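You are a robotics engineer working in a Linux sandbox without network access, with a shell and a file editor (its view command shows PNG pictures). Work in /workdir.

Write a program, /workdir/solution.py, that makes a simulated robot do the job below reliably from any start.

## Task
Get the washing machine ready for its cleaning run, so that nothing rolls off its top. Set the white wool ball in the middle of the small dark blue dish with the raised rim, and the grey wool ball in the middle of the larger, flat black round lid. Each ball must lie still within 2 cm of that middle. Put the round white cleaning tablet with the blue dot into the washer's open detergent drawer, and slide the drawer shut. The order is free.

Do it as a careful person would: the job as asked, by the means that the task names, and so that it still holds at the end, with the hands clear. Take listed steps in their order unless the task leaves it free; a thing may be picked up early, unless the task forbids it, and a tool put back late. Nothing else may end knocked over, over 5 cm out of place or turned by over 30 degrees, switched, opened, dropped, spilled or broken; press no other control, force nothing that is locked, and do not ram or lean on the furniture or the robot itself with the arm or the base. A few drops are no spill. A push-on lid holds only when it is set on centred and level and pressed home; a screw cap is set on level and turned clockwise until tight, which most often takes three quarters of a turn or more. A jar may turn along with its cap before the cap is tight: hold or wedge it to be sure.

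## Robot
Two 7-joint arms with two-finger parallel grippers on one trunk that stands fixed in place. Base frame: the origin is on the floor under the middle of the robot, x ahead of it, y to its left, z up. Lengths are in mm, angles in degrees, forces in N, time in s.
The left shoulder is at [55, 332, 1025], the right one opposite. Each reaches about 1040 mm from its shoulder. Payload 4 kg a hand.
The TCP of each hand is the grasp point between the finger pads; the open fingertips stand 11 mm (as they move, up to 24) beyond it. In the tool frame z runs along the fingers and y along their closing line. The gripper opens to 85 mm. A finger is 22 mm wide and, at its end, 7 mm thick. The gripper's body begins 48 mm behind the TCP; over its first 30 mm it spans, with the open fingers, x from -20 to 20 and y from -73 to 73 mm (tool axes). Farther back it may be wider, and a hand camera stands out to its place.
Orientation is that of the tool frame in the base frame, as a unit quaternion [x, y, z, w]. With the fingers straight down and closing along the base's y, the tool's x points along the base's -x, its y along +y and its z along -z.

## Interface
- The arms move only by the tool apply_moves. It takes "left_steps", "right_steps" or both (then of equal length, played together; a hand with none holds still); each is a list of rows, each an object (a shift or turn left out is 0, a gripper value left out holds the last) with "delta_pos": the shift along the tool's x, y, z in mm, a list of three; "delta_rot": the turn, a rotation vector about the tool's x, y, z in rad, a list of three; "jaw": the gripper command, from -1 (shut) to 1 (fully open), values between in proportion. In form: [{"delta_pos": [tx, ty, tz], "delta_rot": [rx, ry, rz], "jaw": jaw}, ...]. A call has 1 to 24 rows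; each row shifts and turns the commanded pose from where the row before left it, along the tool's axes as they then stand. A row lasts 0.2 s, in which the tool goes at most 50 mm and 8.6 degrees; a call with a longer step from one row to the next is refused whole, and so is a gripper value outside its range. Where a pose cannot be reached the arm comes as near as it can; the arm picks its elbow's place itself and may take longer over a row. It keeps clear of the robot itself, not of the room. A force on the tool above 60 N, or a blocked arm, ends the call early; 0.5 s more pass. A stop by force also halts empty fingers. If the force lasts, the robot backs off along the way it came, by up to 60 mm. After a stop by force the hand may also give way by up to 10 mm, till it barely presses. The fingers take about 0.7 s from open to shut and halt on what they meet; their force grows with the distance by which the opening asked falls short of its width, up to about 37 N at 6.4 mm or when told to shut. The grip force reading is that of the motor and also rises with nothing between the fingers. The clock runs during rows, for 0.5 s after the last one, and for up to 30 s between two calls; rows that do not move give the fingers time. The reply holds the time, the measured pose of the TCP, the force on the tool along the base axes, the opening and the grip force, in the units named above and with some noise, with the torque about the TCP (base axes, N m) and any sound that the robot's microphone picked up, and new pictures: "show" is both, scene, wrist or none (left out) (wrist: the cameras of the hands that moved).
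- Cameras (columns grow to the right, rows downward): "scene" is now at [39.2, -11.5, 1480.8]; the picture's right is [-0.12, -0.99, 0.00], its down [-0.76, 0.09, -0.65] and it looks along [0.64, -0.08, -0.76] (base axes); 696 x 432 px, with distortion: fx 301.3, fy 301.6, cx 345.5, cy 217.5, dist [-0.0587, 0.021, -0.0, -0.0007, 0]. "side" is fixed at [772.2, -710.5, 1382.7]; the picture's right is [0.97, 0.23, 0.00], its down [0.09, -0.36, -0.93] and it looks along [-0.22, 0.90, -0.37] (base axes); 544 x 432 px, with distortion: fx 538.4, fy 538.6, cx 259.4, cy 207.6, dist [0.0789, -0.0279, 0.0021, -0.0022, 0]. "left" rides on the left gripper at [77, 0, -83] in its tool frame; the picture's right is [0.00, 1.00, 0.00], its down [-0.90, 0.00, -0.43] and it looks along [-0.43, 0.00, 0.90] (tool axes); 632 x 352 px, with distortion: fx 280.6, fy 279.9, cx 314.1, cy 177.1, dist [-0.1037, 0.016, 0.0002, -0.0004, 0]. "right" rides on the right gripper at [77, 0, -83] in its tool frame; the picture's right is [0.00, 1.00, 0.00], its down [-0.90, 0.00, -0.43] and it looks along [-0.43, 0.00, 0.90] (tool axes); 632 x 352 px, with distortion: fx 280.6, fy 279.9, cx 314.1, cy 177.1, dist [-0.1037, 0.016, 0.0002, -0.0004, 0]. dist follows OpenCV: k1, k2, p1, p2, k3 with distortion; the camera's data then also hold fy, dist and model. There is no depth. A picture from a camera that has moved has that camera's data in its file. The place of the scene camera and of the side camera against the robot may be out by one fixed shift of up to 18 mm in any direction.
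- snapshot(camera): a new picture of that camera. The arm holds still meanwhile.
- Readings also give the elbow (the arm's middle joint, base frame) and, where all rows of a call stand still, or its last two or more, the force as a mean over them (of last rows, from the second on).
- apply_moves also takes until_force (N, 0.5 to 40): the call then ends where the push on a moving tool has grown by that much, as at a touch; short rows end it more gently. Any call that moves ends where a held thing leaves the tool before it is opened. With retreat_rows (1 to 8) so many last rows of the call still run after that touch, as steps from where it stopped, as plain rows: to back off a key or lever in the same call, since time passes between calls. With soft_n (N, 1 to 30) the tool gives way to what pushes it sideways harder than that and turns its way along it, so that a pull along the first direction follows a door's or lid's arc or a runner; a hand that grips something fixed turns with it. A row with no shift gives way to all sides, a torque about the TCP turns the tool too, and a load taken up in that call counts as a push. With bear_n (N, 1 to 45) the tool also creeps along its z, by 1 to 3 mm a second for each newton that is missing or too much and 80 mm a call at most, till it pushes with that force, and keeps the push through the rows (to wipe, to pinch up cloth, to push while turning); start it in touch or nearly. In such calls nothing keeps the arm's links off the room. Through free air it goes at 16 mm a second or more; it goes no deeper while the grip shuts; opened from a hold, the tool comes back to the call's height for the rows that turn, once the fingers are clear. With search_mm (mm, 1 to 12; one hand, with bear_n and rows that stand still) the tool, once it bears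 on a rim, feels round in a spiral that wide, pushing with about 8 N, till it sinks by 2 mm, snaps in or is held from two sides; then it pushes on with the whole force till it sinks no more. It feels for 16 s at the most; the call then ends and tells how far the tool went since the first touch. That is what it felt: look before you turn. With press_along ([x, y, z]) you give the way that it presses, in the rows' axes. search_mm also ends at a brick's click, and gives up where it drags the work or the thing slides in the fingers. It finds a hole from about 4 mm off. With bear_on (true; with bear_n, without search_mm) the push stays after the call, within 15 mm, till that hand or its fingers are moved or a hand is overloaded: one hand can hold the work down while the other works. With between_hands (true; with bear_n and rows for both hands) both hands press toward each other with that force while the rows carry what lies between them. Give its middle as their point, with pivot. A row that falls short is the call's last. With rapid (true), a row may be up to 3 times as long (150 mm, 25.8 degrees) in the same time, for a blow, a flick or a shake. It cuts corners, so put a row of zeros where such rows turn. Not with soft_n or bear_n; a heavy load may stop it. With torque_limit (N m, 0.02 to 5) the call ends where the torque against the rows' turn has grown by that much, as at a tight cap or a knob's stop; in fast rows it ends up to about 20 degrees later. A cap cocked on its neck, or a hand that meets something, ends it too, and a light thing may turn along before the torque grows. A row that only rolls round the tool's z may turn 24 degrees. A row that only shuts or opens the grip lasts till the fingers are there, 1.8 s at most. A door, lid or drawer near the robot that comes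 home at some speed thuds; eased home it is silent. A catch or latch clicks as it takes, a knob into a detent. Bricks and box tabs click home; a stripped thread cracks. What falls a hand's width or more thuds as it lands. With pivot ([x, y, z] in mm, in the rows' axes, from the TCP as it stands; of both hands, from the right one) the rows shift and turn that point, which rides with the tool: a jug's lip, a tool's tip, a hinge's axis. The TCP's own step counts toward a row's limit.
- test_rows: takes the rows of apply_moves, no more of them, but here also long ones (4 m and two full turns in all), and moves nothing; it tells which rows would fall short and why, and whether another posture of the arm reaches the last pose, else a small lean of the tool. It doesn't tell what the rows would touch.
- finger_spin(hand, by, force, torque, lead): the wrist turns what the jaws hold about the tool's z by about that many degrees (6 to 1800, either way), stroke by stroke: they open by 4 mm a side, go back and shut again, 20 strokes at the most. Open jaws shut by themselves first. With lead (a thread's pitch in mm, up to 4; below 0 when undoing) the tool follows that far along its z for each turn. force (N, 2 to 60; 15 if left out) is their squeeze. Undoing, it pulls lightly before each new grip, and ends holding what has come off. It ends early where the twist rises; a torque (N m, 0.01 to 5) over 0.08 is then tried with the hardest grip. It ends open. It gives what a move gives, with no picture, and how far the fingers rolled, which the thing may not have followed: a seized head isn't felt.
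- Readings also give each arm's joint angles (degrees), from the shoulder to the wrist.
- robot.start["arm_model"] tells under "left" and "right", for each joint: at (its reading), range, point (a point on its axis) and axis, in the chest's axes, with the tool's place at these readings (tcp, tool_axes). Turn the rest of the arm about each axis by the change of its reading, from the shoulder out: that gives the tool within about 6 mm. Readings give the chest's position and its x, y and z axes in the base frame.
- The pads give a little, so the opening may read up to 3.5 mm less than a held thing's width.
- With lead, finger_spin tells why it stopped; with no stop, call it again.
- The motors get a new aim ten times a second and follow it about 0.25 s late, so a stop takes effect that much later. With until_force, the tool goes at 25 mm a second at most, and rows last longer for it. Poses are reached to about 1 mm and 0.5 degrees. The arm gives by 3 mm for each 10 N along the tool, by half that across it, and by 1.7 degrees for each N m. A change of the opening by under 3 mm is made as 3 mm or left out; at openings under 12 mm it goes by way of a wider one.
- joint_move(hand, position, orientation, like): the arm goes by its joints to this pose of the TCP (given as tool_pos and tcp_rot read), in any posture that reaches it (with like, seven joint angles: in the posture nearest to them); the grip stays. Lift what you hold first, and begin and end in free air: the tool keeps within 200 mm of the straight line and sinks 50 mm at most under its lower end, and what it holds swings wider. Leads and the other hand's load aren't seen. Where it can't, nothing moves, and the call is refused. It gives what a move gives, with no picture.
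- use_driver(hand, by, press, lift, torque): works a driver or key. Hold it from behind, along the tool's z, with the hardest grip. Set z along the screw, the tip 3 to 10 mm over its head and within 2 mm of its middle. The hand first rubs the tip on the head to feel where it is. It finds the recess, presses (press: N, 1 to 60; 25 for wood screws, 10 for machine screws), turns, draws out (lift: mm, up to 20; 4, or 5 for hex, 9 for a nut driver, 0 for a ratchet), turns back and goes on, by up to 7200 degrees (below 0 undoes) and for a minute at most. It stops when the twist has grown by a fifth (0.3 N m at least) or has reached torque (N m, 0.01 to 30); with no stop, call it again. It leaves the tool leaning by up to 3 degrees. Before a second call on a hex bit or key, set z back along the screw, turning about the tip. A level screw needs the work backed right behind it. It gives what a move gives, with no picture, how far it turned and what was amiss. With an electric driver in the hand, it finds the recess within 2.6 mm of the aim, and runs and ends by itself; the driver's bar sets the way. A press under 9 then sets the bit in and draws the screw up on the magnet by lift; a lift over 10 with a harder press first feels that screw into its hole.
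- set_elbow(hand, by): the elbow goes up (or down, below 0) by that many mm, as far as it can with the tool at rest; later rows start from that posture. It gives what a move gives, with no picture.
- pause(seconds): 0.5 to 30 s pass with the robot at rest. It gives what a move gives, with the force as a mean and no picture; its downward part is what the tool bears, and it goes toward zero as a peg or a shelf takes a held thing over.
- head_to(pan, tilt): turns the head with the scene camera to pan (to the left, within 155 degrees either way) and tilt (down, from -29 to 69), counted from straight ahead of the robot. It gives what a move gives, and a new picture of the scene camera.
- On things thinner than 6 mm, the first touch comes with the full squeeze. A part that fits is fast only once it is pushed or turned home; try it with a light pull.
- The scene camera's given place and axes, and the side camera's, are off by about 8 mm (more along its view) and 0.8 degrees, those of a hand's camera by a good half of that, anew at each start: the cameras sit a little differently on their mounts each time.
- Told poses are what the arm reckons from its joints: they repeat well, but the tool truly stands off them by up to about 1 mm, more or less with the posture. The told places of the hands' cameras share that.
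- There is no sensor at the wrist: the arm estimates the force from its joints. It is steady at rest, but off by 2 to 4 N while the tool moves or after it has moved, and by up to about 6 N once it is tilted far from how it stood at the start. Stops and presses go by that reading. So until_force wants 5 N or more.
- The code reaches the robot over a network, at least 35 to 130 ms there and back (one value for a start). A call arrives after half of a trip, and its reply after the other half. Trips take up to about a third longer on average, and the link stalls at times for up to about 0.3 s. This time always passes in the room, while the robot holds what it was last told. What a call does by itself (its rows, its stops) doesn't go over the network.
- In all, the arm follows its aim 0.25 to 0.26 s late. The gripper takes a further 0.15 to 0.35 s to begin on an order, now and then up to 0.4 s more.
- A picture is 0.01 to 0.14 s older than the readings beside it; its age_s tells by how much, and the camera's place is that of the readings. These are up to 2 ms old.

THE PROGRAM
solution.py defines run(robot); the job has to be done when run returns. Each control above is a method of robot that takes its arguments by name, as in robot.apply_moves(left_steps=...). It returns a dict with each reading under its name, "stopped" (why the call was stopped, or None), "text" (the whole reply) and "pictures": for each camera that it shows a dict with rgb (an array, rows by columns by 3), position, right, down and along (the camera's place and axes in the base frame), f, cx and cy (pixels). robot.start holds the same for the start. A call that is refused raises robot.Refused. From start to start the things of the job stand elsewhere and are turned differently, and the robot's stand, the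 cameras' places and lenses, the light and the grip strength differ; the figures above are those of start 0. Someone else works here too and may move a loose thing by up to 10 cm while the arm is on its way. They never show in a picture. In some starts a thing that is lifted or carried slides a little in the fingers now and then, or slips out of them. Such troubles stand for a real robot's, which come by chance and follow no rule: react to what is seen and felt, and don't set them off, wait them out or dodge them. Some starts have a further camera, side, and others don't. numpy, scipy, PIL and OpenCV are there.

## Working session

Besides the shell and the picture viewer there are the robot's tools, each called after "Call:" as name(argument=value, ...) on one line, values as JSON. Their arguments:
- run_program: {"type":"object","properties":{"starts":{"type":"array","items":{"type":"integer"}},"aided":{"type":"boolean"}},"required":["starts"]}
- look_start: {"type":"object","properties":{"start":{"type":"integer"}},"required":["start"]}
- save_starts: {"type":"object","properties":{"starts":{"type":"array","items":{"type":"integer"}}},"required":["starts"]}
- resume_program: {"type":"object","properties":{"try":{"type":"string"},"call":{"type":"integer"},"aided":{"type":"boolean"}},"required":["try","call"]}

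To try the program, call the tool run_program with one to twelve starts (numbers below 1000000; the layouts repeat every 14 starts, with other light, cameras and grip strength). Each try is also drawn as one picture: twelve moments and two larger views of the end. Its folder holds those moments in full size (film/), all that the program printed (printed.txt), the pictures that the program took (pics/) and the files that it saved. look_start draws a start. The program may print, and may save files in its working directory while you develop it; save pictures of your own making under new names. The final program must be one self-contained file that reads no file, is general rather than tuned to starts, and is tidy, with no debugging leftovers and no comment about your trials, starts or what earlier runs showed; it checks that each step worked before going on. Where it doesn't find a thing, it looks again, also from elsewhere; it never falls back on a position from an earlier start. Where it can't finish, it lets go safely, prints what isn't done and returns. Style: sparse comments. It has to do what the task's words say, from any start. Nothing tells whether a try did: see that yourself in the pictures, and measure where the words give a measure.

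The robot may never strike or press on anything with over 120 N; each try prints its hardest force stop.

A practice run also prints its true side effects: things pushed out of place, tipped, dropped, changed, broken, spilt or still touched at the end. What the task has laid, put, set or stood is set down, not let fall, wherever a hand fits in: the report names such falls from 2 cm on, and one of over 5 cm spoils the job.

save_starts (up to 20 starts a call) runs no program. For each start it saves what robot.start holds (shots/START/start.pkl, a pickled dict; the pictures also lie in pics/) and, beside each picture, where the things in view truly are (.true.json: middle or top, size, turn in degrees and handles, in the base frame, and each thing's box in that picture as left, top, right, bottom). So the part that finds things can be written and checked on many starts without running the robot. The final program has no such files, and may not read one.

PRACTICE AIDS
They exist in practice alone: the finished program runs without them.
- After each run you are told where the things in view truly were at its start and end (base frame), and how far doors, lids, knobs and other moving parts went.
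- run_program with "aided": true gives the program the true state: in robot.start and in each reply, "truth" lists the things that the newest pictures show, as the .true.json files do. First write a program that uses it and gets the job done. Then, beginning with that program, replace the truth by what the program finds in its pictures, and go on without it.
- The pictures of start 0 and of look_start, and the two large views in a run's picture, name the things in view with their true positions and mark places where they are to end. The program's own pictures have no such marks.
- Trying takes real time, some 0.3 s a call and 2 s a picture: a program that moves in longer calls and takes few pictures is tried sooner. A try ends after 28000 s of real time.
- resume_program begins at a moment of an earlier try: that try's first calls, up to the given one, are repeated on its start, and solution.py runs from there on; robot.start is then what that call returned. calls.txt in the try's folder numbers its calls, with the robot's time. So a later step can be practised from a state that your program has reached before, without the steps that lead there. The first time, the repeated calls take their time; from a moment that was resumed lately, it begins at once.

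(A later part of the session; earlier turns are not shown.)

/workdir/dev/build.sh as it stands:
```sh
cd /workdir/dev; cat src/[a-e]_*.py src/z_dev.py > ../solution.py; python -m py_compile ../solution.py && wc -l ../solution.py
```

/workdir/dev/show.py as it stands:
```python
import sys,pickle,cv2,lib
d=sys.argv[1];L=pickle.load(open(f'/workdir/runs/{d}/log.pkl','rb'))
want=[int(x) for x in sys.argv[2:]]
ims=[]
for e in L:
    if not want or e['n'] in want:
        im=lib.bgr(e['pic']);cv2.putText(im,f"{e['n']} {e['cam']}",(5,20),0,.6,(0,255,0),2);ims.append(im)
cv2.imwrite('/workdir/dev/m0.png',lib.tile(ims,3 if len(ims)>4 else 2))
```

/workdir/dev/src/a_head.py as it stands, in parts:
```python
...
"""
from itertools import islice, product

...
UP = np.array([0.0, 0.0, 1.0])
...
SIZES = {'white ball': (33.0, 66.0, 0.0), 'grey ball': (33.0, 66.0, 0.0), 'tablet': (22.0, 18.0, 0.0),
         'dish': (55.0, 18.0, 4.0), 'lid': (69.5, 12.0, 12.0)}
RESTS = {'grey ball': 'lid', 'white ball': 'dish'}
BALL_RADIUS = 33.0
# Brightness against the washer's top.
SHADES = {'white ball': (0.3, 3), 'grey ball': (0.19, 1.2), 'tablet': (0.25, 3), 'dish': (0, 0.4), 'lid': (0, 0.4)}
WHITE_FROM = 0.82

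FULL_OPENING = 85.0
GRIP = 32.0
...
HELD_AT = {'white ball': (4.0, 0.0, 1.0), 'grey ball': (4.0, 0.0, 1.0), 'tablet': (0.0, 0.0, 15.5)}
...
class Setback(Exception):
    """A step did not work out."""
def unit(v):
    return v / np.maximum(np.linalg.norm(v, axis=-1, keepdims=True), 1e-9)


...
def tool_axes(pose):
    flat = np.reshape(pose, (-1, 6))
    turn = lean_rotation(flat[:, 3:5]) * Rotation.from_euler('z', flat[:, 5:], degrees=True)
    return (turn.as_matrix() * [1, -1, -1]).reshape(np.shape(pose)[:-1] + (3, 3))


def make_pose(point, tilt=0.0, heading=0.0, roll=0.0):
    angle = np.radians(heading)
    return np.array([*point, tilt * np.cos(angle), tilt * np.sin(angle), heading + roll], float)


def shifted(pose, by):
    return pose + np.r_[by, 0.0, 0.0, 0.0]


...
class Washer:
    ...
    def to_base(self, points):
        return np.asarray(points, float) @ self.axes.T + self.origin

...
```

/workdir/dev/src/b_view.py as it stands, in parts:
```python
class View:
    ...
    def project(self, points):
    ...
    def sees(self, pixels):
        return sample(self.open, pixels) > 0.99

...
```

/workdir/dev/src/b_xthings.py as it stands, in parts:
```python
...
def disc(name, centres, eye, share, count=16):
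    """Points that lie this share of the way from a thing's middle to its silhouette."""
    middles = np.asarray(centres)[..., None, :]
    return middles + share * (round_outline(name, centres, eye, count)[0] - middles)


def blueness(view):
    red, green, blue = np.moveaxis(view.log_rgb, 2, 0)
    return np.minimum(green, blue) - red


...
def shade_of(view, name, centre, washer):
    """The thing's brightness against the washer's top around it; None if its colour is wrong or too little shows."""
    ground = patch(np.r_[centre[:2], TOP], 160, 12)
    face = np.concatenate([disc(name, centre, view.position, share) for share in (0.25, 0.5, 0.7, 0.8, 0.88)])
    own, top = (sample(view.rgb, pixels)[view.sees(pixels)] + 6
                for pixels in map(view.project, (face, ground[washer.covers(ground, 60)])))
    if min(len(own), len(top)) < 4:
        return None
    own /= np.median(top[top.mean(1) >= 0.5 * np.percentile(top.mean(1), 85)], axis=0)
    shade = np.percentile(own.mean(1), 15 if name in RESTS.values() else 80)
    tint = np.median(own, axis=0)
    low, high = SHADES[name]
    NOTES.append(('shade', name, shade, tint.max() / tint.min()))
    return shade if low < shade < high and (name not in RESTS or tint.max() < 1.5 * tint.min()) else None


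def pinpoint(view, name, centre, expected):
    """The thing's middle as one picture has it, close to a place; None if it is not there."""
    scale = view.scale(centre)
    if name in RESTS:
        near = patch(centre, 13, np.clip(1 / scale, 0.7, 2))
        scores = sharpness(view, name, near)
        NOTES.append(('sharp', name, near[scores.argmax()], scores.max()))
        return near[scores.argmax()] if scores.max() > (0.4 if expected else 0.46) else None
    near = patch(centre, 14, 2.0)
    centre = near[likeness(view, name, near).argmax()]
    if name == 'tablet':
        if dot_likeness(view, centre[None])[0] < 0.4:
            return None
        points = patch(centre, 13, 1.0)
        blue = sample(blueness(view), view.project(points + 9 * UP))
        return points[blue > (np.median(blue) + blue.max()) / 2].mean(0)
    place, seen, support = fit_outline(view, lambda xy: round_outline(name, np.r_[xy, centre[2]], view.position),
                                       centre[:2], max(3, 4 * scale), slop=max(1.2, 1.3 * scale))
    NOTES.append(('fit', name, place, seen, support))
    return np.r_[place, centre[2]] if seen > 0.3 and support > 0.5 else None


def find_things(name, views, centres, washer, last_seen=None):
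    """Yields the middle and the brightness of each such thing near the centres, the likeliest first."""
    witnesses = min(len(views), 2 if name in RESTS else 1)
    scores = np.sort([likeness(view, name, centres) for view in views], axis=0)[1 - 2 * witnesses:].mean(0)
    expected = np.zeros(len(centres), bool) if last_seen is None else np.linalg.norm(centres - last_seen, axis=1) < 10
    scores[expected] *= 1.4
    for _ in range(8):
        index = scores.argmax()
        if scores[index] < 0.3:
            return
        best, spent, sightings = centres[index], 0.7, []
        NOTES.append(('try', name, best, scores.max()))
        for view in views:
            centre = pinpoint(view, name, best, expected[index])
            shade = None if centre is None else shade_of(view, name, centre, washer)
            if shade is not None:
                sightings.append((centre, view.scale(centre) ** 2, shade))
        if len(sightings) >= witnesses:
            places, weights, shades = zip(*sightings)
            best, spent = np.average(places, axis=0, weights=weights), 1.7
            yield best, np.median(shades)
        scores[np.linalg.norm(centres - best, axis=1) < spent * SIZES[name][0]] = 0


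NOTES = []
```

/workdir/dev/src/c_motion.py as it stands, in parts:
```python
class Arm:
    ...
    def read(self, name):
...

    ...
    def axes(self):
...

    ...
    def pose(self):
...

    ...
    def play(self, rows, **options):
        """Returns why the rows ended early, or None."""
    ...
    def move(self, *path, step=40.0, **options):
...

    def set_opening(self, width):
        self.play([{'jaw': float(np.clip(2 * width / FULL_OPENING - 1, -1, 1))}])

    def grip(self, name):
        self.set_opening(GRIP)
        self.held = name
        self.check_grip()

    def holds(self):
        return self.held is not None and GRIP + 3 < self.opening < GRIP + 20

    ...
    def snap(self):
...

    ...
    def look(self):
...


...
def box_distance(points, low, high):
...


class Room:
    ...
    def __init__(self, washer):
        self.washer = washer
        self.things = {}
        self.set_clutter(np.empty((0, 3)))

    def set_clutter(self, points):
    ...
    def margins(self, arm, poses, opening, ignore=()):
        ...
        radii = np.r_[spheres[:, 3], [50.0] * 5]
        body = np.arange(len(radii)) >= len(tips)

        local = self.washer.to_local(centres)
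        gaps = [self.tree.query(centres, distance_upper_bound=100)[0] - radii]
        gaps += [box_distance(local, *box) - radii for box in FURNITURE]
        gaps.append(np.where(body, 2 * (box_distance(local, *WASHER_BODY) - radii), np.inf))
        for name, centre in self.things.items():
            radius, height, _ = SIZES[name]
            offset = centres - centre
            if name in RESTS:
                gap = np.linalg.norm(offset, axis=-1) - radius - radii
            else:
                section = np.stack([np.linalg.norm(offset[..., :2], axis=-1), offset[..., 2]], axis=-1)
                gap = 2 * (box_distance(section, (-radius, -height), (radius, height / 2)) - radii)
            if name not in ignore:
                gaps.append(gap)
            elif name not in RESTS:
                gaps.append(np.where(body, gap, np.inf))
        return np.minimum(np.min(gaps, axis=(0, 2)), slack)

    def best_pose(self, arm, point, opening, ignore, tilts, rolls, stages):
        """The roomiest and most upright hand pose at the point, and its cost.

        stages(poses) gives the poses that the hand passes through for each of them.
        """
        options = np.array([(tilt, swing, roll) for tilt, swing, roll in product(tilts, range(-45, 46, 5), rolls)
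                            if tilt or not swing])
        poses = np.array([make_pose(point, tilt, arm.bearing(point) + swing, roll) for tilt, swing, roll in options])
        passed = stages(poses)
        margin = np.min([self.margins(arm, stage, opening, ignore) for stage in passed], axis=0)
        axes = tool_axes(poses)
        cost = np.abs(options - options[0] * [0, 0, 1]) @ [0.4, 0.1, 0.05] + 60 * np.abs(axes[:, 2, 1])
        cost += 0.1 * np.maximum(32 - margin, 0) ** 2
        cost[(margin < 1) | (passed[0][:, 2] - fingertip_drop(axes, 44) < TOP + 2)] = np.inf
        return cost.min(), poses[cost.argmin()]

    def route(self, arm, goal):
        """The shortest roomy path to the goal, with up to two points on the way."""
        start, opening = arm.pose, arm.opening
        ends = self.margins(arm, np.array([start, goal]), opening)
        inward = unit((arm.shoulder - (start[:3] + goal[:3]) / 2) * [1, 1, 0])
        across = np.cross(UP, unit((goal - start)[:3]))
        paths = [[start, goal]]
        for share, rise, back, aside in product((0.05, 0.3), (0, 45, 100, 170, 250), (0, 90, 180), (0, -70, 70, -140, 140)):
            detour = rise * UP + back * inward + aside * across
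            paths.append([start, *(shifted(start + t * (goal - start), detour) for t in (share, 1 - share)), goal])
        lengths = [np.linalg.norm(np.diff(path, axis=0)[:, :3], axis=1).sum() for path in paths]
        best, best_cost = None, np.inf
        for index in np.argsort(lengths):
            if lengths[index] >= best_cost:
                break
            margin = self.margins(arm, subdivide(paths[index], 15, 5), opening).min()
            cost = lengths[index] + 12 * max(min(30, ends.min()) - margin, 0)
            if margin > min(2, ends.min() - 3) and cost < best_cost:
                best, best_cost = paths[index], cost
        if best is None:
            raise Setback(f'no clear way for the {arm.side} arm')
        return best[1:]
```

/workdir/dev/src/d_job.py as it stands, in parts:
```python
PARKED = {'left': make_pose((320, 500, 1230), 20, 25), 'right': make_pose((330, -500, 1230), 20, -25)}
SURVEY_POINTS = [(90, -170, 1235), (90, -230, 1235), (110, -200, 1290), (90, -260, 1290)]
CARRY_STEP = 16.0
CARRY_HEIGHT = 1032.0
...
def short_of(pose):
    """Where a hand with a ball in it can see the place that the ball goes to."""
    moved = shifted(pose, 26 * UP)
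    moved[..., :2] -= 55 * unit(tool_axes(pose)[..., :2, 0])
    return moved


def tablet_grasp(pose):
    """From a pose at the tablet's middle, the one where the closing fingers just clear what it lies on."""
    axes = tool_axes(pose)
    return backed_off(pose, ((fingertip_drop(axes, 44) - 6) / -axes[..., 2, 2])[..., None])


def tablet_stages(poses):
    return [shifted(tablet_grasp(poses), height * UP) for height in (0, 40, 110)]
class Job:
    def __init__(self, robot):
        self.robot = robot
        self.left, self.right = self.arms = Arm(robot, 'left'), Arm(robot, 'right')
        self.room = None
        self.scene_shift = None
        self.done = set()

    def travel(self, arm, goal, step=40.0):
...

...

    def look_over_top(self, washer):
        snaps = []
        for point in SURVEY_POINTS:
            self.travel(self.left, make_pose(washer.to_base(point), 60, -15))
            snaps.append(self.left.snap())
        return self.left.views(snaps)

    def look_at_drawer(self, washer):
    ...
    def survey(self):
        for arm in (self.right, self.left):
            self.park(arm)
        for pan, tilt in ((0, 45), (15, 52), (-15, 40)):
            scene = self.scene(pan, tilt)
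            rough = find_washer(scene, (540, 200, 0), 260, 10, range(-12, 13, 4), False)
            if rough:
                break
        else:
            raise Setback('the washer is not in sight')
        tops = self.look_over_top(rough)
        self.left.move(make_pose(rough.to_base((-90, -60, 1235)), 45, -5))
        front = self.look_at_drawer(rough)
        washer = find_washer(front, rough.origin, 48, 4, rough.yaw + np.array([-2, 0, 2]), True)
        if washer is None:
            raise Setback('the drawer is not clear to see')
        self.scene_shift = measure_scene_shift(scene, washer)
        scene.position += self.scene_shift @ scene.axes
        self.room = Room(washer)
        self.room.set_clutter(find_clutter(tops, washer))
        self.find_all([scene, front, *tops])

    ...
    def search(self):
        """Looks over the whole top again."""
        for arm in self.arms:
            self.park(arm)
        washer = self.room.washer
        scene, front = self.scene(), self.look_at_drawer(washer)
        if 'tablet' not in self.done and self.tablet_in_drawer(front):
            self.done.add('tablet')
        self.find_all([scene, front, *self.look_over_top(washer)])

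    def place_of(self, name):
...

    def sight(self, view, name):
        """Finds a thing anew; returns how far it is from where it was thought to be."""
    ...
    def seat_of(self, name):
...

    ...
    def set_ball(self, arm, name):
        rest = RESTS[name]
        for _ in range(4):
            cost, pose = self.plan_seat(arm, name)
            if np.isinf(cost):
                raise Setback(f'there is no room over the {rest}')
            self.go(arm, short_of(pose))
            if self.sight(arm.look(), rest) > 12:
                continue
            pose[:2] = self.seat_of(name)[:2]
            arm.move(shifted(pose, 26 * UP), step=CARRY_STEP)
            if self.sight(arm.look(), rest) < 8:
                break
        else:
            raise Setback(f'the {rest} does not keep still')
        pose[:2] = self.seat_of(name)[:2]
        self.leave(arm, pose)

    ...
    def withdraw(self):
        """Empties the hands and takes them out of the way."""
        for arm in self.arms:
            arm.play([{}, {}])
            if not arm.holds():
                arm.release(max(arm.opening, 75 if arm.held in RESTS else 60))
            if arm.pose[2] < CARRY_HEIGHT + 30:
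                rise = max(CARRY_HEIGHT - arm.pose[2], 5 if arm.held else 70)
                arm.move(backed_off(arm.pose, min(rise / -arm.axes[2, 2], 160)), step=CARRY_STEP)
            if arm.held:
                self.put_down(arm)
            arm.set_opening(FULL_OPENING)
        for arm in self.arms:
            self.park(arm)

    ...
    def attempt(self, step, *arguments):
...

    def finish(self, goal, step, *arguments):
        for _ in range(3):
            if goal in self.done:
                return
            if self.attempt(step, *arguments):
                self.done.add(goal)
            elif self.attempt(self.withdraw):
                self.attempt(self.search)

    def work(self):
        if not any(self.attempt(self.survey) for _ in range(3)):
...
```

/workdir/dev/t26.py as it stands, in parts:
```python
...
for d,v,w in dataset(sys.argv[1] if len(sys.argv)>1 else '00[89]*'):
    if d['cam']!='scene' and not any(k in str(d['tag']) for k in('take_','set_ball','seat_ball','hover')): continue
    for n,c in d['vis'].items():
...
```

View /workdir/dev/m0.png

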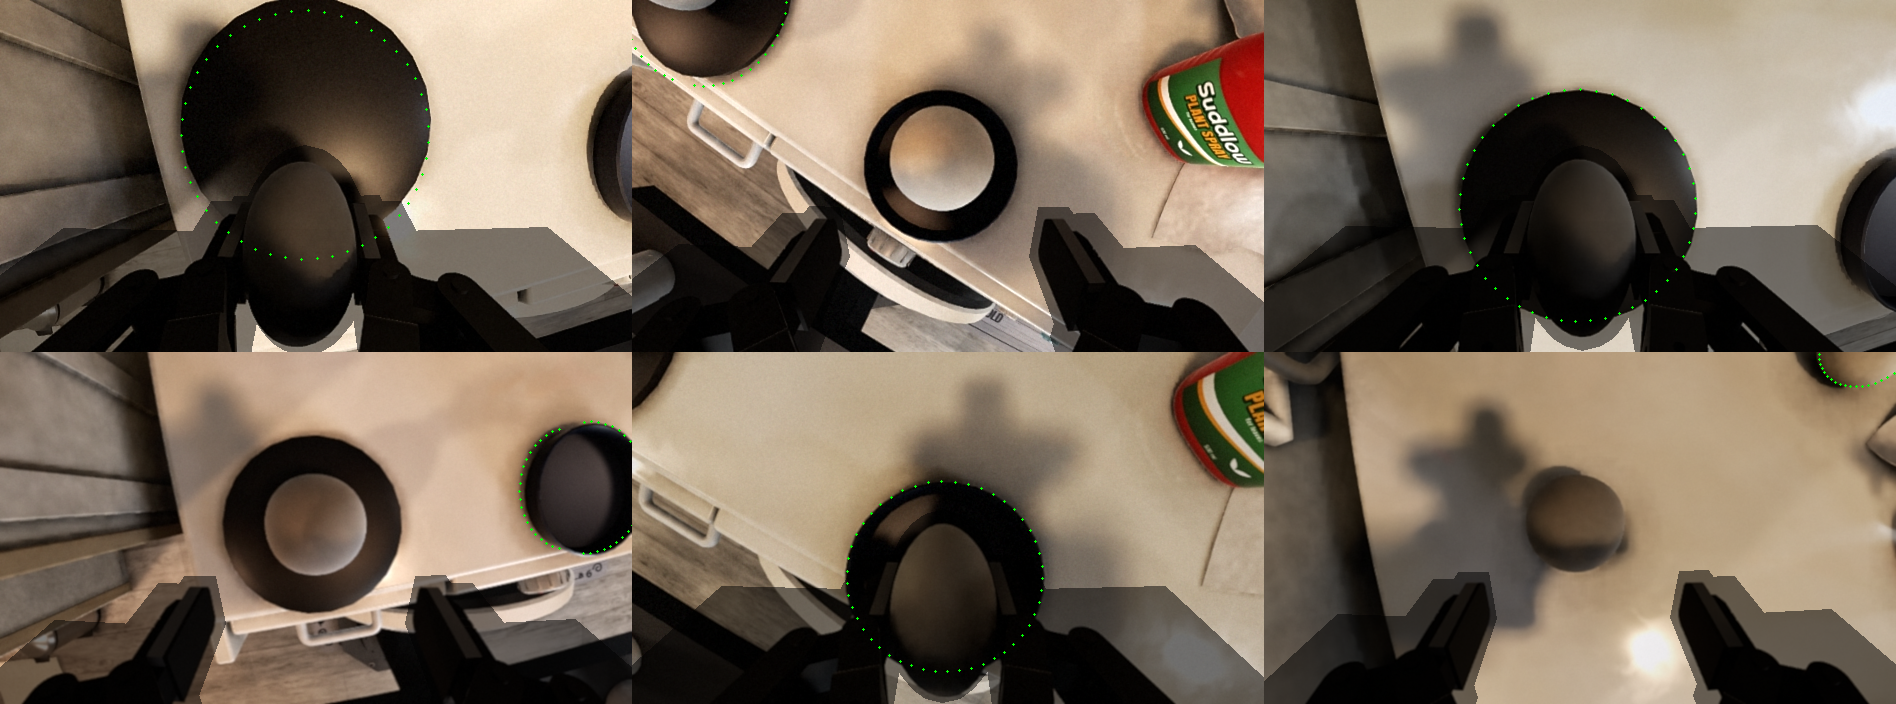

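```bash
cd /workdir/dev; python - <<'E'
def sub(p,*pairs):
    s=open(p).read()
    for a,b in pairs:
        assert a in s,a
        s=s.replace(a,b)
    open(p,'w').write(s)
sub('src/b_xthings.py',
("centre[:2], max(3, 4 * scale), slop=max(1.2, 1.3 * scale))","centre[:2], max(3, 9 * scale), polarity=1, slop=max(1.2, 1.5 * scale))"),
("if scores[index] < 0.3:","if scores[index] < 0.45:"),
("def blueness(view):",'''def share_in_sight(view, name, centre):
    return view.sees(view.project(disc(name, centre, view.position, 1.12, 32))).mean()


def blueness(view):'''))
sub('src/c_motion.py',
('''    def set_opening(self, width):
        self.play([{'jaw': float(np.clip(2 * width / FULL_OPENING - 1, -1, 1))}])

    def grip(self, name):
        self.set_opening(GRIP)
''','''    def set_opening(self, width):
        self.play([{'jaw': float(np.clip(2 * width / FULL_OPENING - 1, -1, 1))}])

    def settle(self):
        self.play([{}, {}])

    def grip(self, name):
        self.set_opening(GRIP)
        self.settle()
'''),
("GRIP + 3 < self.opening < GRIP + 20","GRIP + 3 < self.opening < GRIP + 26"),
('''            radius, height, _ = SIZES[name]
            offset''','''            radius, height, face = SIZES[name]
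            offset'''),
('''                gap = 2 * (box_distance(section, (-radius, -height), (radius, height / 2)) - radii)
''','''                hollow = radius - 7 if 0 < face < height else -radius
                gap = 2 * (box_distance(section, (hollow, -height), (radius, height / 2)) - radii)
'''),
('''        lengths = [np.linalg.norm(np.diff(path, axis=0)[:, :3], axis=1).sum() for path in paths]
''','''        weights = [1, 1, 4 if arm.held else 1]
        lengths = [np.linalg.norm(np.diff(path, axis=0)[:, :3] * weights, axis=1).sum() for path in paths]
'''))
sub('src/d_job.py',
('''SURVEY_POINTS = [(90, -170, 1235), (90, -230, 1235), (110, -200, 1290), (90, -260, 1290)]
''','''# Places to look from: the hand, its point in the washer's frame, its tilt and its heading.
SURVEY = [('left', point, 60, -15) for point in ((90, -170, 1235), (90, -230, 1235), (110, -200, 1290), (90, -260, 1290))]
LOOKOUTS = [('left', (60, -40, 1200), 25, 0), ('left', (240, -40, 1200), 40, -10), ('left', (240, -140, 1260), 45, -35),
            ('right', (0, -280, 1240), 30, 15), ('right', (40, -480, 1290), 45, 25)]
'''),
('''    moved = shifted(pose, 26 * UP)
    moved[..., :2] -= 55 * unit(tool_axes(pose)[..., :2, 0])
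    return moved
''','''    axes = tool_axes(pose)
    moved = shifted(pose, 26 * UP)
    moved[..., :2] -= (15 + 55 * axes[..., 2:, 0]) * unit(axes[..., :2, 0])
    return moved
'''),
('''        self.left, self.right = self.arms = Arm(robot, 'left'), Arm(robot, 'right')
''','''        self.left, self.right = self.arms = Arm(robot, 'left'), Arm(robot, 'right')
        self.lookouts = cycle([SURVEY, LOOKOUTS])
'''),
('''    def look_over_top(self, washer):
        snaps = []
        for point in SURVEY_POINTS:
            self.travel(self.left, make_pose(washer.to_base(point), 60, -15))
            snaps.append(self.left.snap())
        return self.left.views(snaps)
''','''    def look_over_top(self, washer, lookouts):
        views = []
        for arm in self.arms:
            poses = [make_pose(washer.to_base(point), *lean) for side, point, *lean in lookouts if side == arm.side]
            snaps = [arm.snap() for pose in poses if self.attempt(self.go, arm, pose)]
            views += arm.views(snaps) if snaps else []
        return views
'''),
("tops = self.look_over_top(rough)\n","tops = self.look_over_top(rough, SURVEY)\n        if len(tops) < 3:\n            raise Setback('the top of the washer is not clear to see')\n"),
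("*self.look_over_top(washer)])","*self.look_over_top(washer, next(self.lookouts))])"),
('''            pose[:2] = self.seat_of(name)[:2]
            arm.move(shifted(pose, 26 * UP), step=CARRY_STEP)
            if self.sight(arm.look(), rest) < 8:
                break
        else:
            raise Setback(f'the {rest} does not keep still')
        pose[:2] = self.seat_of(name)[:2]
''','''            overhang = tool_axes(pose) @ HELD_AT[name]
            pose[:2] = (self.seat_of(name) - overhang)[:2]
            arm.move(shifted(pose, 26 * UP), step=CARRY_STEP)
            view = arm.look()
            if share_in_sight(view, rest, self.place_of(rest)) < 0.4 or self.sight(view, rest) < 8:
                break
        else:
            raise Setback(f'the {rest} does not keep still')
        pose[:2] = (self.seat_of(name) - overhang)[:2]
'''),
("            arm.play([{}, {}])\n","            arm.settle()\n"))
sub('src/a_head.py',("import islice, product","import cycle, islice, product"))
E
sed -i "s/^    if d\['cam'\]!='scene' and not any/    if d['cam']=='scene' or not any/" t26.py; python t26.py | cut -c1-200; sh build.sh
```

```text
008_start0 56 left white ball moved none 0 inview 0.50 [('try', 0.59), ('sharp', 0.26), ('try', 0.58), ('sharp', 0.45)]
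008_start0 58 left white ball same none 0 inview 0.44 [('try', 0.72), ('sharp', 0.38), ('try', 0.46), ('sharp', 0.24)]
008_start0 58 left white ball moved none 0 inview 0.44 [('try', 0.55), ('sharp', 0.38), ('try', 0.47), ('sharp', 0.25)]
009_start1 52 left white ball same none 0 inview 0.62 [('try', 0.81), ('sharp', 0.39)]
009_start1 52 left white ball moved none 0 inview 0.62 [('try', 0.6), ('sharp', 0.37), ('try', 0.53), ('sharp', 0.27)]
009_start11 26 right dish gone wrong 148 inview 0.44 [('try', 0.46), ('fit', 0.65), ('shade', 2.180000066757202)]
009_start2 52 left white ball moved none 0 inview 0.62 [('try', 0.48), ('sharp', 0.34), ('try', 0.46), ('sharp', 0.28)]
009_start2 85 left white ball moved none 0 inview 0.50 [('try', 0.54), ('sharp', 0.3)]
009_start4 55 left white ball same none 0 inview 0.44 [('try', 0.6), ('sharp', 0.36), ('try', 0.52), ('sharp', 0.31)]
009_start4 55 left white ball moved none 0 inview 0.44 [('try', 0.52), ('sharp', 0.31), ('try', 0.45), ('sharp', 0.31)]
('dish', False, 'gone') {'ok': 0, 'none': 8, 'wrong': 1} [0. 0.]
('dish', False, 'moved') {'ok': 23, 'none': 0, 'wrong': 0} [1.1 7.2]
('dish', False, 'same') {'ok': 32, 'none': 0, 'wrong': 0} [1.3 7.2]
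('grey ball', False, 'gone') {'ok': 0, 'none': 5, 'wrong': 0} [0. 0.]
('grey ball', False, 'moved') {'ok': 20, 'none': 0, 'wrong': 0} [1.2 6.4]
('grey ball', False, 'same') {'ok': 24, 'none': 0, 'wrong': 0} [1.1 6.1]
('lid', False, 'gone') {'ok': 0, 'none': 4, 'wrong': 0} [0. 0.]
('lid', False, 'moved') {'ok': 19, 'none': 0, 'wrong': 0} [1.5 4.1]
('lid', False, 'same') {'ok': 25, 'none': 0, 'wrong': 0} [1.5 5.2]
('tablet', False, 'gone') {'ok': 0, 'none': 3, 'wrong': 0} [0. 0.]
('tablet', False, 'moved') {'ok': 16, 'none': 0, 'wrong': 0} [1.  4.3]
('tablet', False, 'same') {'ok': 20, 'none': 0, 'wrong': 0} [0.9 4.4]
('white ball', False, 'gone') {'ok': 0, 'none': 8, 'wrong': 0} [0. 0.]
('white ball', False, 'moved') {'ok': 21, 'none': 6, 'wrong': 0} [1.1 3.4]
('white ball', False, 'same') {'ok': 25, 'none': 3, 'wrong': 0} [1.1 3.3]
1233 ../solution.py
```

Call:
run_program(starts=[7,11,5,6,8,9], aided=true)

```text
start 7: the program ran to its end; ended at 190 s after 107 calls; force stops 0; side effects: none; picture: runs/010_start7/film.png
truly, at the start (base frame, mm): dryer ball middle [924.0, -170.0, 1003.0], turned -77.0 degrees; soap coaster middle [800.0, -30.0, 979.0], turned -114.0 degrees; dryer ball middle [797.0, 141.0, 1003.0], turned -98.0 degrees; black lid middle [539.0, 185.0, 976.0], turned -3.0 degrees; washer cleaning tablet middle [565.0, -62.0, 979.0], turned -42.0 degrees; detergent drawer top [470.0, 177.0, 868.0], turned 0.0 degrees; detergent drawer middle [395.0, 177.0, 894.0], slid to 125.0 (shut 0.0, open 170.0); wash program dial middle [441.0, -57.0, 911.0], turned to 50.0 degrees (shut 0.0, open 200.0); washer start button middle [439.0, -282.0, 881.0], slid to -0.0 (shut 0.0, open 4.0)
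truly, at the end (base frame, mm): dryer ball middle [801.0, -29.0, 1007.0], turned -31.0 degrees; soap coaster middle [800.0, -30.0, 979.0], turned -114.0 degrees; dryer ball middle [538.0, 186.0, 1015.0], turned -100.0 degrees; black lid middle [539.0, 185.0, 976.0], turned -3.0 degrees; washer cleaning tablet middle [531.0, 179.0, 876.0], turned -13.0 degrees; detergent drawer middle [520.0, 177.0, 894.0], slid to 0.0 (shut 0.0, open 170.0); washer start button middle [439.0, -282.0, 881.0], slid to -0.0 (shut 0.0, open 4.0)
truly, parts that move: detergent drawer slides from 0 (shut) to 170 (open) mm: 125 at the start, -0 to 125 on the way, 0 at the end; wash program dial turns from 0 (shut) to 200 (open) degrees: 50 at the start, 50 to 50 on the way, 50 at the end; washer start button slides from 0 (shut) to 4 (open) mm: -0 at the start, -0 to -0 on the way, -0 at the end; stain spray trigger turns from 0 (shut) to 20 (open) degrees: -0 at the start, -0 to -0 on the way, -0 at the end; washer power button slides from 0 (shut) to 4 (open) mm: -0 at the start, -0 to -0 on the way, -0 at the end; washer door turns from 0 (shut) to 125 (open) degrees: 4.5 at the start, 4.5 to 4.5 on the way, 4.5 at the end; washer hot valve turns from 0 (shut) to 90 (open) degrees: 90 at the start, 90 to 90 on the way, 90 at the end; washer cold valve turns from 0 (shut) to 90 (open) degrees: 90 at the start, 90 to 90 on the way, 90 at the end
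The washer is ready.

start 11: the program ran to its end; ended at 193 s after 102 calls; force stops 0; side effects: none; picture: runs/010_start11/film.png
truly, at the start (base frame, mm): dryer ball middle [974.0, -77.0, 1003.0], turned 83.0 degrees; soap coaster middle [806.0, -83.0, 979.0], turned 176.0 degrees; dryer ball middle [759.0, 187.0, 1003.0], turned -16.0 degrees; black lid middle [597.0, 158.0, 976.0], turned -130.0 degrees; washer cleaning tablet middle [536.0, -351.0, 979.0], turned -126.0 degrees; detergent drawer top [470.0, 177.0, 868.0], turned 0.0 degrees; detergent drawer middle [395.0, 177.0, 894.0], slid to 125.0 (shut 0.0, open 170.0); wash program dial middle [441.0, -57.0, 911.0], turned to 50.0 degrees (shut 0.0, open 200.0); washer power button middle [439.0, -217.0, 881.0], slid to -0.0 (shut 0.0, open 4.0); stain spray trigger middle [701.0, -150.0, 1150.0], turned to -0.0 degrees (shut 0.0, open 20.0); washer start button middle [439.0, -282.0, 881.0], slid to -0.0 (shut 0.0, open 4.0); stain spray middle [690.0, -180.0, 1083.0], turned -110.0 degrees
truly, at the end (base frame, mm): dryer ball middle [808.0, -83.0, 1007.0], turned 59.0 degrees; soap coaster middle [806.0, -83.0, 979.0], turned 176.0 degrees; dryer ball middle [596.0, 159.0, 1015.0], turned -21.0 degrees; black lid middle [598.0, 160.0, 976.0], turned -130.0 degrees; washer cleaning tablet middle [532.0, 177.0, 876.0], turned -59.0 degrees; detergent drawer middle [520.0, 177.0, 894.0], slid to 0.0 (shut 0.0, open 170.0); washer start button middle [439.0, -282.0, 881.0], slid to -0.0 (shut 0.0, open 4.0)
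truly, parts that move: detergent drawer slides from 0 (shut) to 170 (open) mm: 125 at the start, -0 to 125 on the way, 0 at the end; wash program dial turns from 0 (shut) to 200 (open) degrees: 50 at the start, 50 to 50 on the way, 50 at the end; washer power button slides from 0 (shut) to 4 (open) mm: -0 at the start, -0 to -0 on the way, -0 at the end; stain spray trigger turns from 0 (shut) to 20 (open) degrees: -0 at the start, -0 to -0 on the way, -0 at the end; washer start button slides from 0 (shut) to 4 (open) mm: -0 at the start, -0 to -0 on the way, -0 at the end; washer door turns from 0 (shut) to 125 (open) degrees: 4.5 at the start, 4.5 to 4.5 on the way, 4.5 at the end; washer hot valve turns from 0 (shut) to 90 (open) degrees: 90 at the start, 90 to 90 on the way, 90 at the end; washer cold valve turns from 0 (shut) to 90 (open) degrees: 90 at the start, 90 to 90 on the way, 90 at the end
The washer is ready.

start 5: the program ran to its end; ended at 181 s after 104 calls; force stops 0; side effects: none; picture: runs/010_start5/film.png
truly, at the start (base frame, mm): dryer ball middle [959.0, -5.0, 1003.0], turned -90.0 degrees; soap coaster middle [578.0, -68.0, 979.0], turned 2.0 degrees; dryer ball middle [790.0, 238.0, 1003.0], turned 165.0 degrees; black lid middle [615.0, 178.0, 976.0], turned -160.0 degrees; washer cleaning tablet middle [594.0, -351.0, 979.0], turned -85.0 degrees; detergent drawer top [520.0, 177.0, 868.0], turned 0.0 degrees; detergent drawer middle [445.0, 177.0, 894.0], slid to 125.0 (shut 0.0, open 170.0); wash program dial middle [491.0, -57.0, 911.0], turned to 50.0 degrees (shut 0.0, open 200.0); washer power button middle [489.0, -217.0, 881.0], slid to -0.0 (shut 0.0, open 4.0); stain spray trigger middle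 [751.0, -150.0, 1150.0], turned to -0.0 degrees (shut 0.0, open 20.0); washer start button middle [489.0, -282.0, 881.0], slid to -0.0 (shut 0.0, open 4.0); stain spray middle [740.0, -180.0, 1083.0], turned -110.0 degrees
truly, at the end (base frame, mm): dryer ball middle [579.0, -71.0, 1007.0], turned -120.0 degrees; soap coaster middle [578.0, -67.0, 979.0], turned 1.0 degrees; dryer ball middle [615.0, 177.0, 1015.0], turned 138.0 degrees; black lid middle [615.0, 178.0, 976.0], turned -160.0 degrees; washer cleaning tablet middle [581.0, 176.0, 876.0], turned -27.0 degrees; detergent drawer middle [570.0, 177.0, 894.0], slid to 0.0 (shut 0.0, open 170.0); washer start button middle [489.0, -282.0, 881.0], slid to -0.0 (shut 0.0, open 4.0)
truly, parts that move: detergent drawer slides from 0 (shut) to 170 (open) mm: 125 at the start, -0 to 125 on the way, 0 at the end; wash program dial turns from 0 (shut) to 200 (open) degrees: 50 at the start, 50 to 50 on the way, 50 at the end; washer power button slides from 0 (shut) to 4 (open) mm: -0 at the start, -0 to -0 on the way, -0 at the end; stain spray trigger turns from 0 (shut) to 20 (open) degrees: -0 at the start, -0 to -0 on the way, -0 at the end; washer start button slides from 0 (shut) to 4 (open) mm: -0 at the start, -0 to -0 on the way, -0 at the end; washer door turns from 0 (shut) to 125 (open) degrees: 4.5 at the start, 4.5 to 4.5 on the way, 4.5 at the end; washer hot valve turns from 0 (shut) to 90 (open) degrees: 90 at the start, 90 to 90 on the way, 90 at the end; washer cold valve turns from 0 (shut) to 90 (open) degrees: 90 at the start, 90 to 90 on the way, 90 at the end
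The washer is ready.

start 6: the program ran to its end; ended at 174 s after 99 calls; force stops 0; side effects: none; picture: runs/010_start6/film.png
truly, at the start (base frame, mm): dryer ball middle [867.0, 171.0, 1003.0], turned -86.0 degrees; soap coaster middle [579.0, -1.0, 979.0], turned 101.0 degrees; dryer ball middle [802.0, 282.0, 1003.0], turned -115.0 degrees; black lid middle [610.0, 259.0, 976.0], turned 112.0 degrees; washer cleaning tablet middle [609.0, -293.0, 979.0], turned -65.0 degrees; detergent drawer top [520.0, 227.0, 868.0], turned 0.0 degrees; detergent drawer middle [445.0, 227.0, 894.0], slid to 125.0 (shut 0.0, open 170.0); wash program dial middle [491.0, -7.0, 911.0], turned to 50.0 degrees (shut 0.0, open 200.0); washer power button middle [489.0, -167.0, 881.0], slid to -0.0 (shut 0.0, open 4.0); washer start button middle [489.0, -232.0, 881.0], slid to -0.0 (shut 0.0, open 4.0); stain spray trigger middle [751.0, -100.0, 1150.0], turned to -0.0 degrees (shut 0.0, open 20.0); stain spray middle [740.0, -130.0, 1083.0], turned -110.0 degrees
truly, at the end (base frame, mm): dryer ball middle [580.0, -1.0, 1007.0], turned -107.0 degrees; soap coaster middle [579.0, -1.0, 979.0], turned 101.0 degrees; dryer ball middle [611.0, 260.0, 1015.0], turned -123.0 degrees; black lid middle [610.0, 259.0, 976.0], turned 112.0 degrees; washer cleaning tablet middle [582.0, 228.0, 876.0], turned -8.0 degrees; detergent drawer middle [570.0, 227.0, 894.0], slid to 0.0 (shut 0.0, open 170.0)
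truly, parts that move: detergent drawer slides from 0 (shut) to 170 (open) mm: 125 at the start, -0 to 125 on the way, 0 at the end; wash program dial turns from 0 (shut) to 200 (open) degrees: 50 at the start, 50 to 50 on the way, 50 at the end; washer power button slides from 0 (shut) to 4 (open) mm: -0 at the start, -0 to -0 on the way, -0 at the end; washer start button slides from 0 (shut) to 4 (open) mm: -0 at the start, -0 to -0 on the way, -0 at the end; stain spray trigger turns from 0 (shut) to 20 (open) degrees: -0 at the start, -0 to -0 on the way, -0 at the end; washer door turns from 0 (shut) to 125 (open) degrees: 4.5 at the start, 4.5 to 4.5 on the way, 4.5 at the end; washer hot valve turns from 0 (shut) to 90 (open) degrees: 90 at the start, 90 to 90 on the way, 90 at the end; washer cold valve turns from 0 (shut) to 90 (open) degrees: 90 at the start, 90 to 90 on the way, 90 at the end
The washer is ready.

start 8: the program ran to its end; ended at 366 s after 236 calls; force stops 0; side effects: none; picture: runs/010_start8/film.png
truly, at the start (base frame, mm): dryer ball middle [861.0, -34.0, 1003.0], turned 146.0 degrees; soap coaster middle [713.0, -45.0, 979.0], turned -1.0 degrees; dryer ball middle [778.0, 254.0, 1003.0], turned 92.0 degrees; black lid middle [618.0, 165.0, 976.0], turned -108.0 degrees; washer cleaning tablet middle [596.0, -317.0, 979.0], turned 66.0 degrees; detergent drawer top [520.0, 177.0, 868.0], turned 0.0 degrees; detergent drawer middle [445.0, 177.0, 894.0], slid to 125.0 (shut 0.0, open 170.0); wash program dial middle [491.0, -57.0, 911.0], turned to 50.0 degrees (shut 0.0, open 200.0); washer power button middle [489.0, -217.0, 881.0], slid to -0.0 (shut 0.0, open 4.0); washer start button middle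 [489.0, -282.0, 881.0], slid to -0.0 (shut 0.0, open 4.0); stain spray trigger middle [751.0, -150.0, 1150.0], turned to -0.0 degrees (shut 0.0, open 20.0); stain spray middle [740.0, -180.0, 1083.0], turned -110.0 degrees
truly, at the end (base frame, mm): dryer ball middle [713.0, -47.0, 1007.0], turned 140.0 degrees; soap coaster middle [712.0, -47.0, 979.0], turned 0.0 degrees; dryer ball middle [778.0, 254.0, 1003.0], turned 92.0 degrees; black lid middle [618.0, 165.0, 976.0], turned -108.0 degrees; washer cleaning tablet middle [579.0, 176.0, 876.0], turned 126.0 degrees; detergent drawer middle [570.0, 177.0, 894.0], slid to 0.0 (shut 0.0, open 170.0); washer start button middle [489.0, -282.0, 881.0], slid to -0.0 (shut 0.0, open 4.0)
truly, parts that move: detergent drawer slides from 0 (shut) to 170 (open) mm: 125 at the start, -0 to 125 on the way, 0 at the end; wash program dial turns from 0 (shut) to 200 (open) degrees: 50 at the start, 50 to 50 on the way, 50 at the end; washer power button slides from 0 (shut) to 4 (open) mm: -0 at the start, -0 to -0 on the way, -0 at the end; washer start button slides from 0 (shut) to 4 (open) mm: -0 at the start, -0 to -0 on the way, -0 at the end; stain spray trigger turns from 0 (shut) to 20 (open) degrees: -0 at the start, -0 to -0 on the way, -0 at the end; washer door turns from 0 (shut) to 125 (open) degrees: 4.5 at the start, 4.5 to 4.5 on the way, 4.5 at the end; washer hot valve turns from 0 (shut) to 90 (open) degrees: 90 at the start, 90 to 90 on the way, 90 at the end; washer cold valve turns from 0 (shut) to 90 (open) degrees: 90 at the start, 90 to 90 on the way, 90 at the end
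Setback: the grey ball is not where it was
Setback: the grey ball is not where it was
Setback: the grey ball is not where it was
Setback: the grey ball is not where it was
Setback: the grey ball is not where it was
Setback: the grey ball is not where it was
Not done: grey ball on the lid

start 9: the program ran to its end; ended at 176 s after 99 calls; force stops 0; side effects: none; picture: runs/010_start9/film.png
truly, at the start (base frame, mm): dryer ball middle [858.0, 135.0, 1003.0], turned 150.0 degrees; soap coaster middle [547.0, -28.0, 979.0], turned 173.0 degrees; dryer ball middle [783.0, 259.0, 1003.0], turned -135.0 degrees; black lid middle [578.0, 212.0, 976.0], turned 145.0 degrees; washer cleaning tablet middle [545.0, -212.0, 979.0], turned -109.0 degrees; detergent drawer top [470.0, 227.0, 868.0], turned 0.0 degrees; detergent drawer middle [395.0, 227.0, 894.0], slid to 125.0 (shut 0.0, open 170.0); wash program dial middle [441.0, -7.0, 911.0], turned to 50.0 degrees (shut 0.0, open 200.0); stain spray trigger middle [701.0, -100.0, 1150.0], turned to -0.0 degrees (shut 0.0, open 20.0); washer power button middle [439.0, -167.0, 881.0], slid to -0.0 (shut 0.0, open 4.0); stain spray middle [690.0, -130.0, 1083.0], turned -110.0 degrees; washer start button middle [439.0, -232.0, 881.0], slid to -0.0 (shut 0.0, open 4.0)
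truly, at the end (base frame, mm): dryer ball middle [547.0, -26.0, 1007.0], turned 128.0 degrees; soap coaster middle [547.0, -28.0, 979.0], turned 173.0 degrees; dryer ball middle [577.0, 212.0, 1015.0], turned -142.0 degrees; black lid middle [577.0, 213.0, 976.0], turned 145.0 degrees; washer cleaning tablet middle [529.0, 226.0, 876.0], turned -62.0 degrees; detergent drawer middle [520.0, 227.0, 894.0], slid to 0.0 (shut 0.0, open 170.0)
truly, parts that move: detergent drawer slides from 0 (shut) to 170 (open) mm: 125 at the start, -0 to 125 on the way, 0 at the end; wash program dial turns from 0 (shut) to 200 (open) degrees: 50 at the start, 50 to 50 on the way, 50 at the end; stain spray trigger turns from 0 (shut) to 20 (open) degrees: -0 at the start, -0 to -0 on the way, -0 at the end; washer power button slides from 0 (shut) to 4 (open) mm: -0 at the start, -0 to -0 on the way, -0 at the end; washer start button slides from 0 (shut) to 4 (open) mm: -0 at the start, -0 to -0 on the way, -0 at the end; washer door turns from 0 (shut) to 125 (open) degrees: 4.5 at the start, 4.5 to 4.5 on the way, 4.5 at the end; washer hot valve turns from 0 (shut) to 90 (open) degrees: 90 at the start, 90 to 90 on the way, 90 at the end; washer cold valve turns from 0 (shut) to 90 (open) degrees: 90 at the start, 90 to 90 on the way, 90 at the end
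The washer is ready.
```

```bash
cd /workdir; cut -c1-150 runs/010_start8/trace.txt | grep -B8 -A1 -m1 "withdraw"; n=$(grep -m1 "snaps take_ball" runs/010_start8/trace.txt | cut -d' ' -f1); cd dev; python show.py 010_start8 $n 4
```

```text
       shade grey ball 0.27 1.12
54 apply take_ball:1032<move_ball:1100<seat_ball:1089 t=110.7 l p=[762.2, 240.4, 1040.2] F=[0.7, -1.4, 1.4] w=85.1 g=0.0 stop=None | 
55 snaps take_ball:1033<move_ball:1100<seat_ball:1089
       try grey ball [ 780.61  251.48 1003.  ] 1.23
       sharp grey ball [ 778.11  252.48 1003.  ] 0.55
       shade grey ball 0.18 1.34
       try grey ball [ 702.61  284.48 1003.  ] 0.52
       sharp grey ball [ 714.81  281.98 1003.  ] 0.21
56 apply settle:630<withdraw:1120 t=111.9 l p=[761.7, 239.6, 1040.1] F=[0.2, -2.1, 0.1] w=85.1 g=0.1 stop=None | 
57 apply set_opening:627<release:647<withdraw:1122 t=112.6 l p=[761.7, 239.6, 1040.0] F=[0.2, -2.2, 0.1] w=85.1 g=0.0 stop=None | 
```

View /workdir/dev/m0.png

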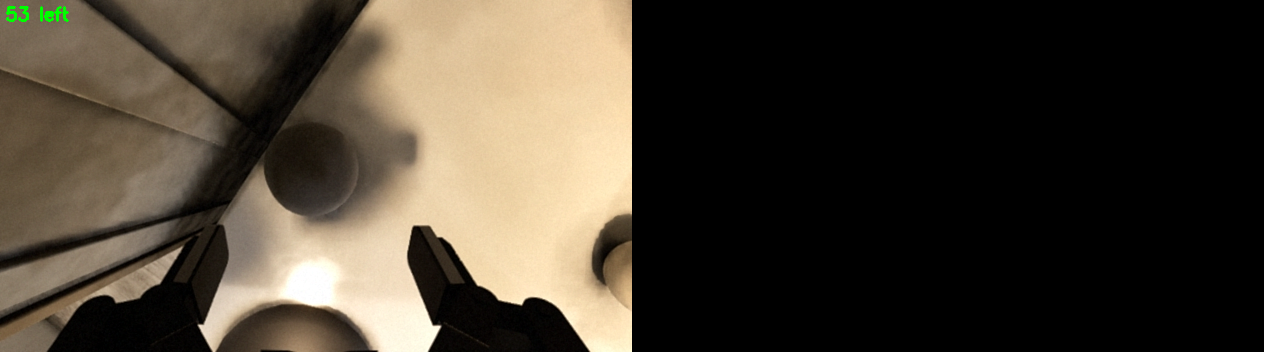

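```bash
cd /workdir/dev; cat > ed.py <<'E'
def sub(p,*pairs):
    p='/workdir/dev/src/'+p
    s=open(p).read()
    for a,b in pairs:
        assert s.count(a)==1,(s.count(a),a)
        s=s.replace(a,b)
    open(p,'w').write(s)
E
grep -h "shade tablet" ../runs/01*/trace.txt ../runs/009*/trace.txt | awk '{print $3}' | sort -n | sed -n '1,4p;$p' | xargs
for n in "white ball" "grey ball"; do grep -h -A1 "sharp $n" ../runs/010*/trace.txt | grep shade | awk '{print $4}' | sort -n | sed -n '1,12p;$p' | xargs; done
for n in dish lid; do grep -h "shade $n" ../runs/010*/trace.txt | awk '{print $3}' | sort -rn | sed -n '1,8p;$p' | xargs; done
python - <<'E'
from ed import sub
sub('b_xthings.py',
('''    """The thing's brightness against the washer's top around it; None if its colour is wrong or too little shows."""''','''    """The thing's brightness against the washer's top around it, and how strongly it is tinted."""'''),
('''    if min(len(own), len(top)) < 4:
        return None
''','''    if min(len(own), len(top)) < 4:
        return np.nan, np.nan
'''),
('''    shade = np.percentile(own.mean(1), 15 if name in RESTS.values() else 80)
    tint = np.median(own, axis=0)
    low, high = SHADES[name]
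    NOTES.append(('shade', name, shade, tint.max() / tint.min()))
    return shade if low < shade < high and (name not in RESTS or tint.max() < 1.5 * tint.min()) else None
''','''    colour = np.median(own, axis=0)
    return np.percentile(own.mean(1), 15 if name in RESTS.values() else 80), colour.max() / colour.min()
'''),
('''        for view in views:
            centre = pinpoint(view, name, best, expected[index])
            shade = None if centre is None else shade_of(view, name, centre, washer)
            if shade is not None:
''','''        low, high, most_tint = np.multiply(COLOURS[name], (0.5, 1.3, 1.3) if expected[index] else 1)
        for view in views:
            centre = pinpoint(view, name, best, expected[index])
            if centre is None:
                continue
            shade, tint = shade_of(view, name, centre, washer)
            NOTES.append(('shade', name, shade, tint))
            if low < shade < high and tint < most_tint:
'''))
sub('a_head.py',("""# Brightness against the washer's top.
SHADES = {'white ball': (0.3, 3), 'grey ball': (0.19, 1.2), 'tablet': (0.25, 3), 'dish': (0, 0.4), 'lid': (0, 0.4)}
""","""# Least and most brightness against the washer's top, and the strongest tint.
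COLOURS = {'white ball': (0.33, 3, 1.5), 'grey ball': (0.17, 1.1, 1.5), 'tablet': (0.2, 3, 2),
           'dish': (0, 0.4, 2), 'lid': (0, 0.4, 2)}
"""))
sub('c_motion.py',
("        self.things = {}\n","        self.things = {}\n        self.failed_poses = []\n"),
("        cost += 0.1 * np.maximum(32 - margin, 0) ** 2\n","""        cost += 0.1 * np.maximum(32 - margin, 0) ** 2
        for failed in self.failed_poses:
            cost += 15 * np.exp(-np.sum(((poses - failed) / [200, 200, 200, 25, 25, 25]) ** 2, axis=1))
"""))
sub('d_job.py',
("""                self.done.add(goal)
            elif self.attempt(self.withdraw):
""","""                self.done.add(goal)
                return
            self.room.failed_poses += [arm.pose for arm in self.arms]
            if self.attempt(self.withdraw):
"""))
E
sh build.sh; grep -h "felt\|opening -\?[0-9]\|miss " ../runs/010*/trace.txt | xargs | cut -c1-1500
```

```text
0.72 0.76 0.77 0.79 1.29
0.08 0.1 0.1 0.1 0.1 0.1 0.14 0.19 0.2 0.53 0.54 0.55 1.42
0.17 0.18 0.18 0.18 0.18 0.18 0.26 0.26 0.26 0.26 0.27 0.27 0.64
0.26 0.19 0.14 0.13 0.12 0.11 0.11 0.08 0.04
0.12 0.11 0.11 0.11 0.11 0.11 0.11 0.1 0.06
1240 ../solution.py
felt 0.71 opening -1.95 0.7 miss grey ball 3.3 miss white ball 1.41 felt 0.46 opening -1.57 0.43 miss grey ball 0.71 miss white ball 0.96 felt 0.47 opening 10.41 0.52 miss grey ball 1.38 miss white ball 0.44 felt -1.85 opening 11.67 0.55 miss grey ball 1.97 miss white ball 1.31 felt -2.25 opening -2.57 0.54 miss white ball 1.69 miss white ball 7.17 felt -0.21 opening -1.96 0.58 miss grey ball 0.12 miss white ball 2.93
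```

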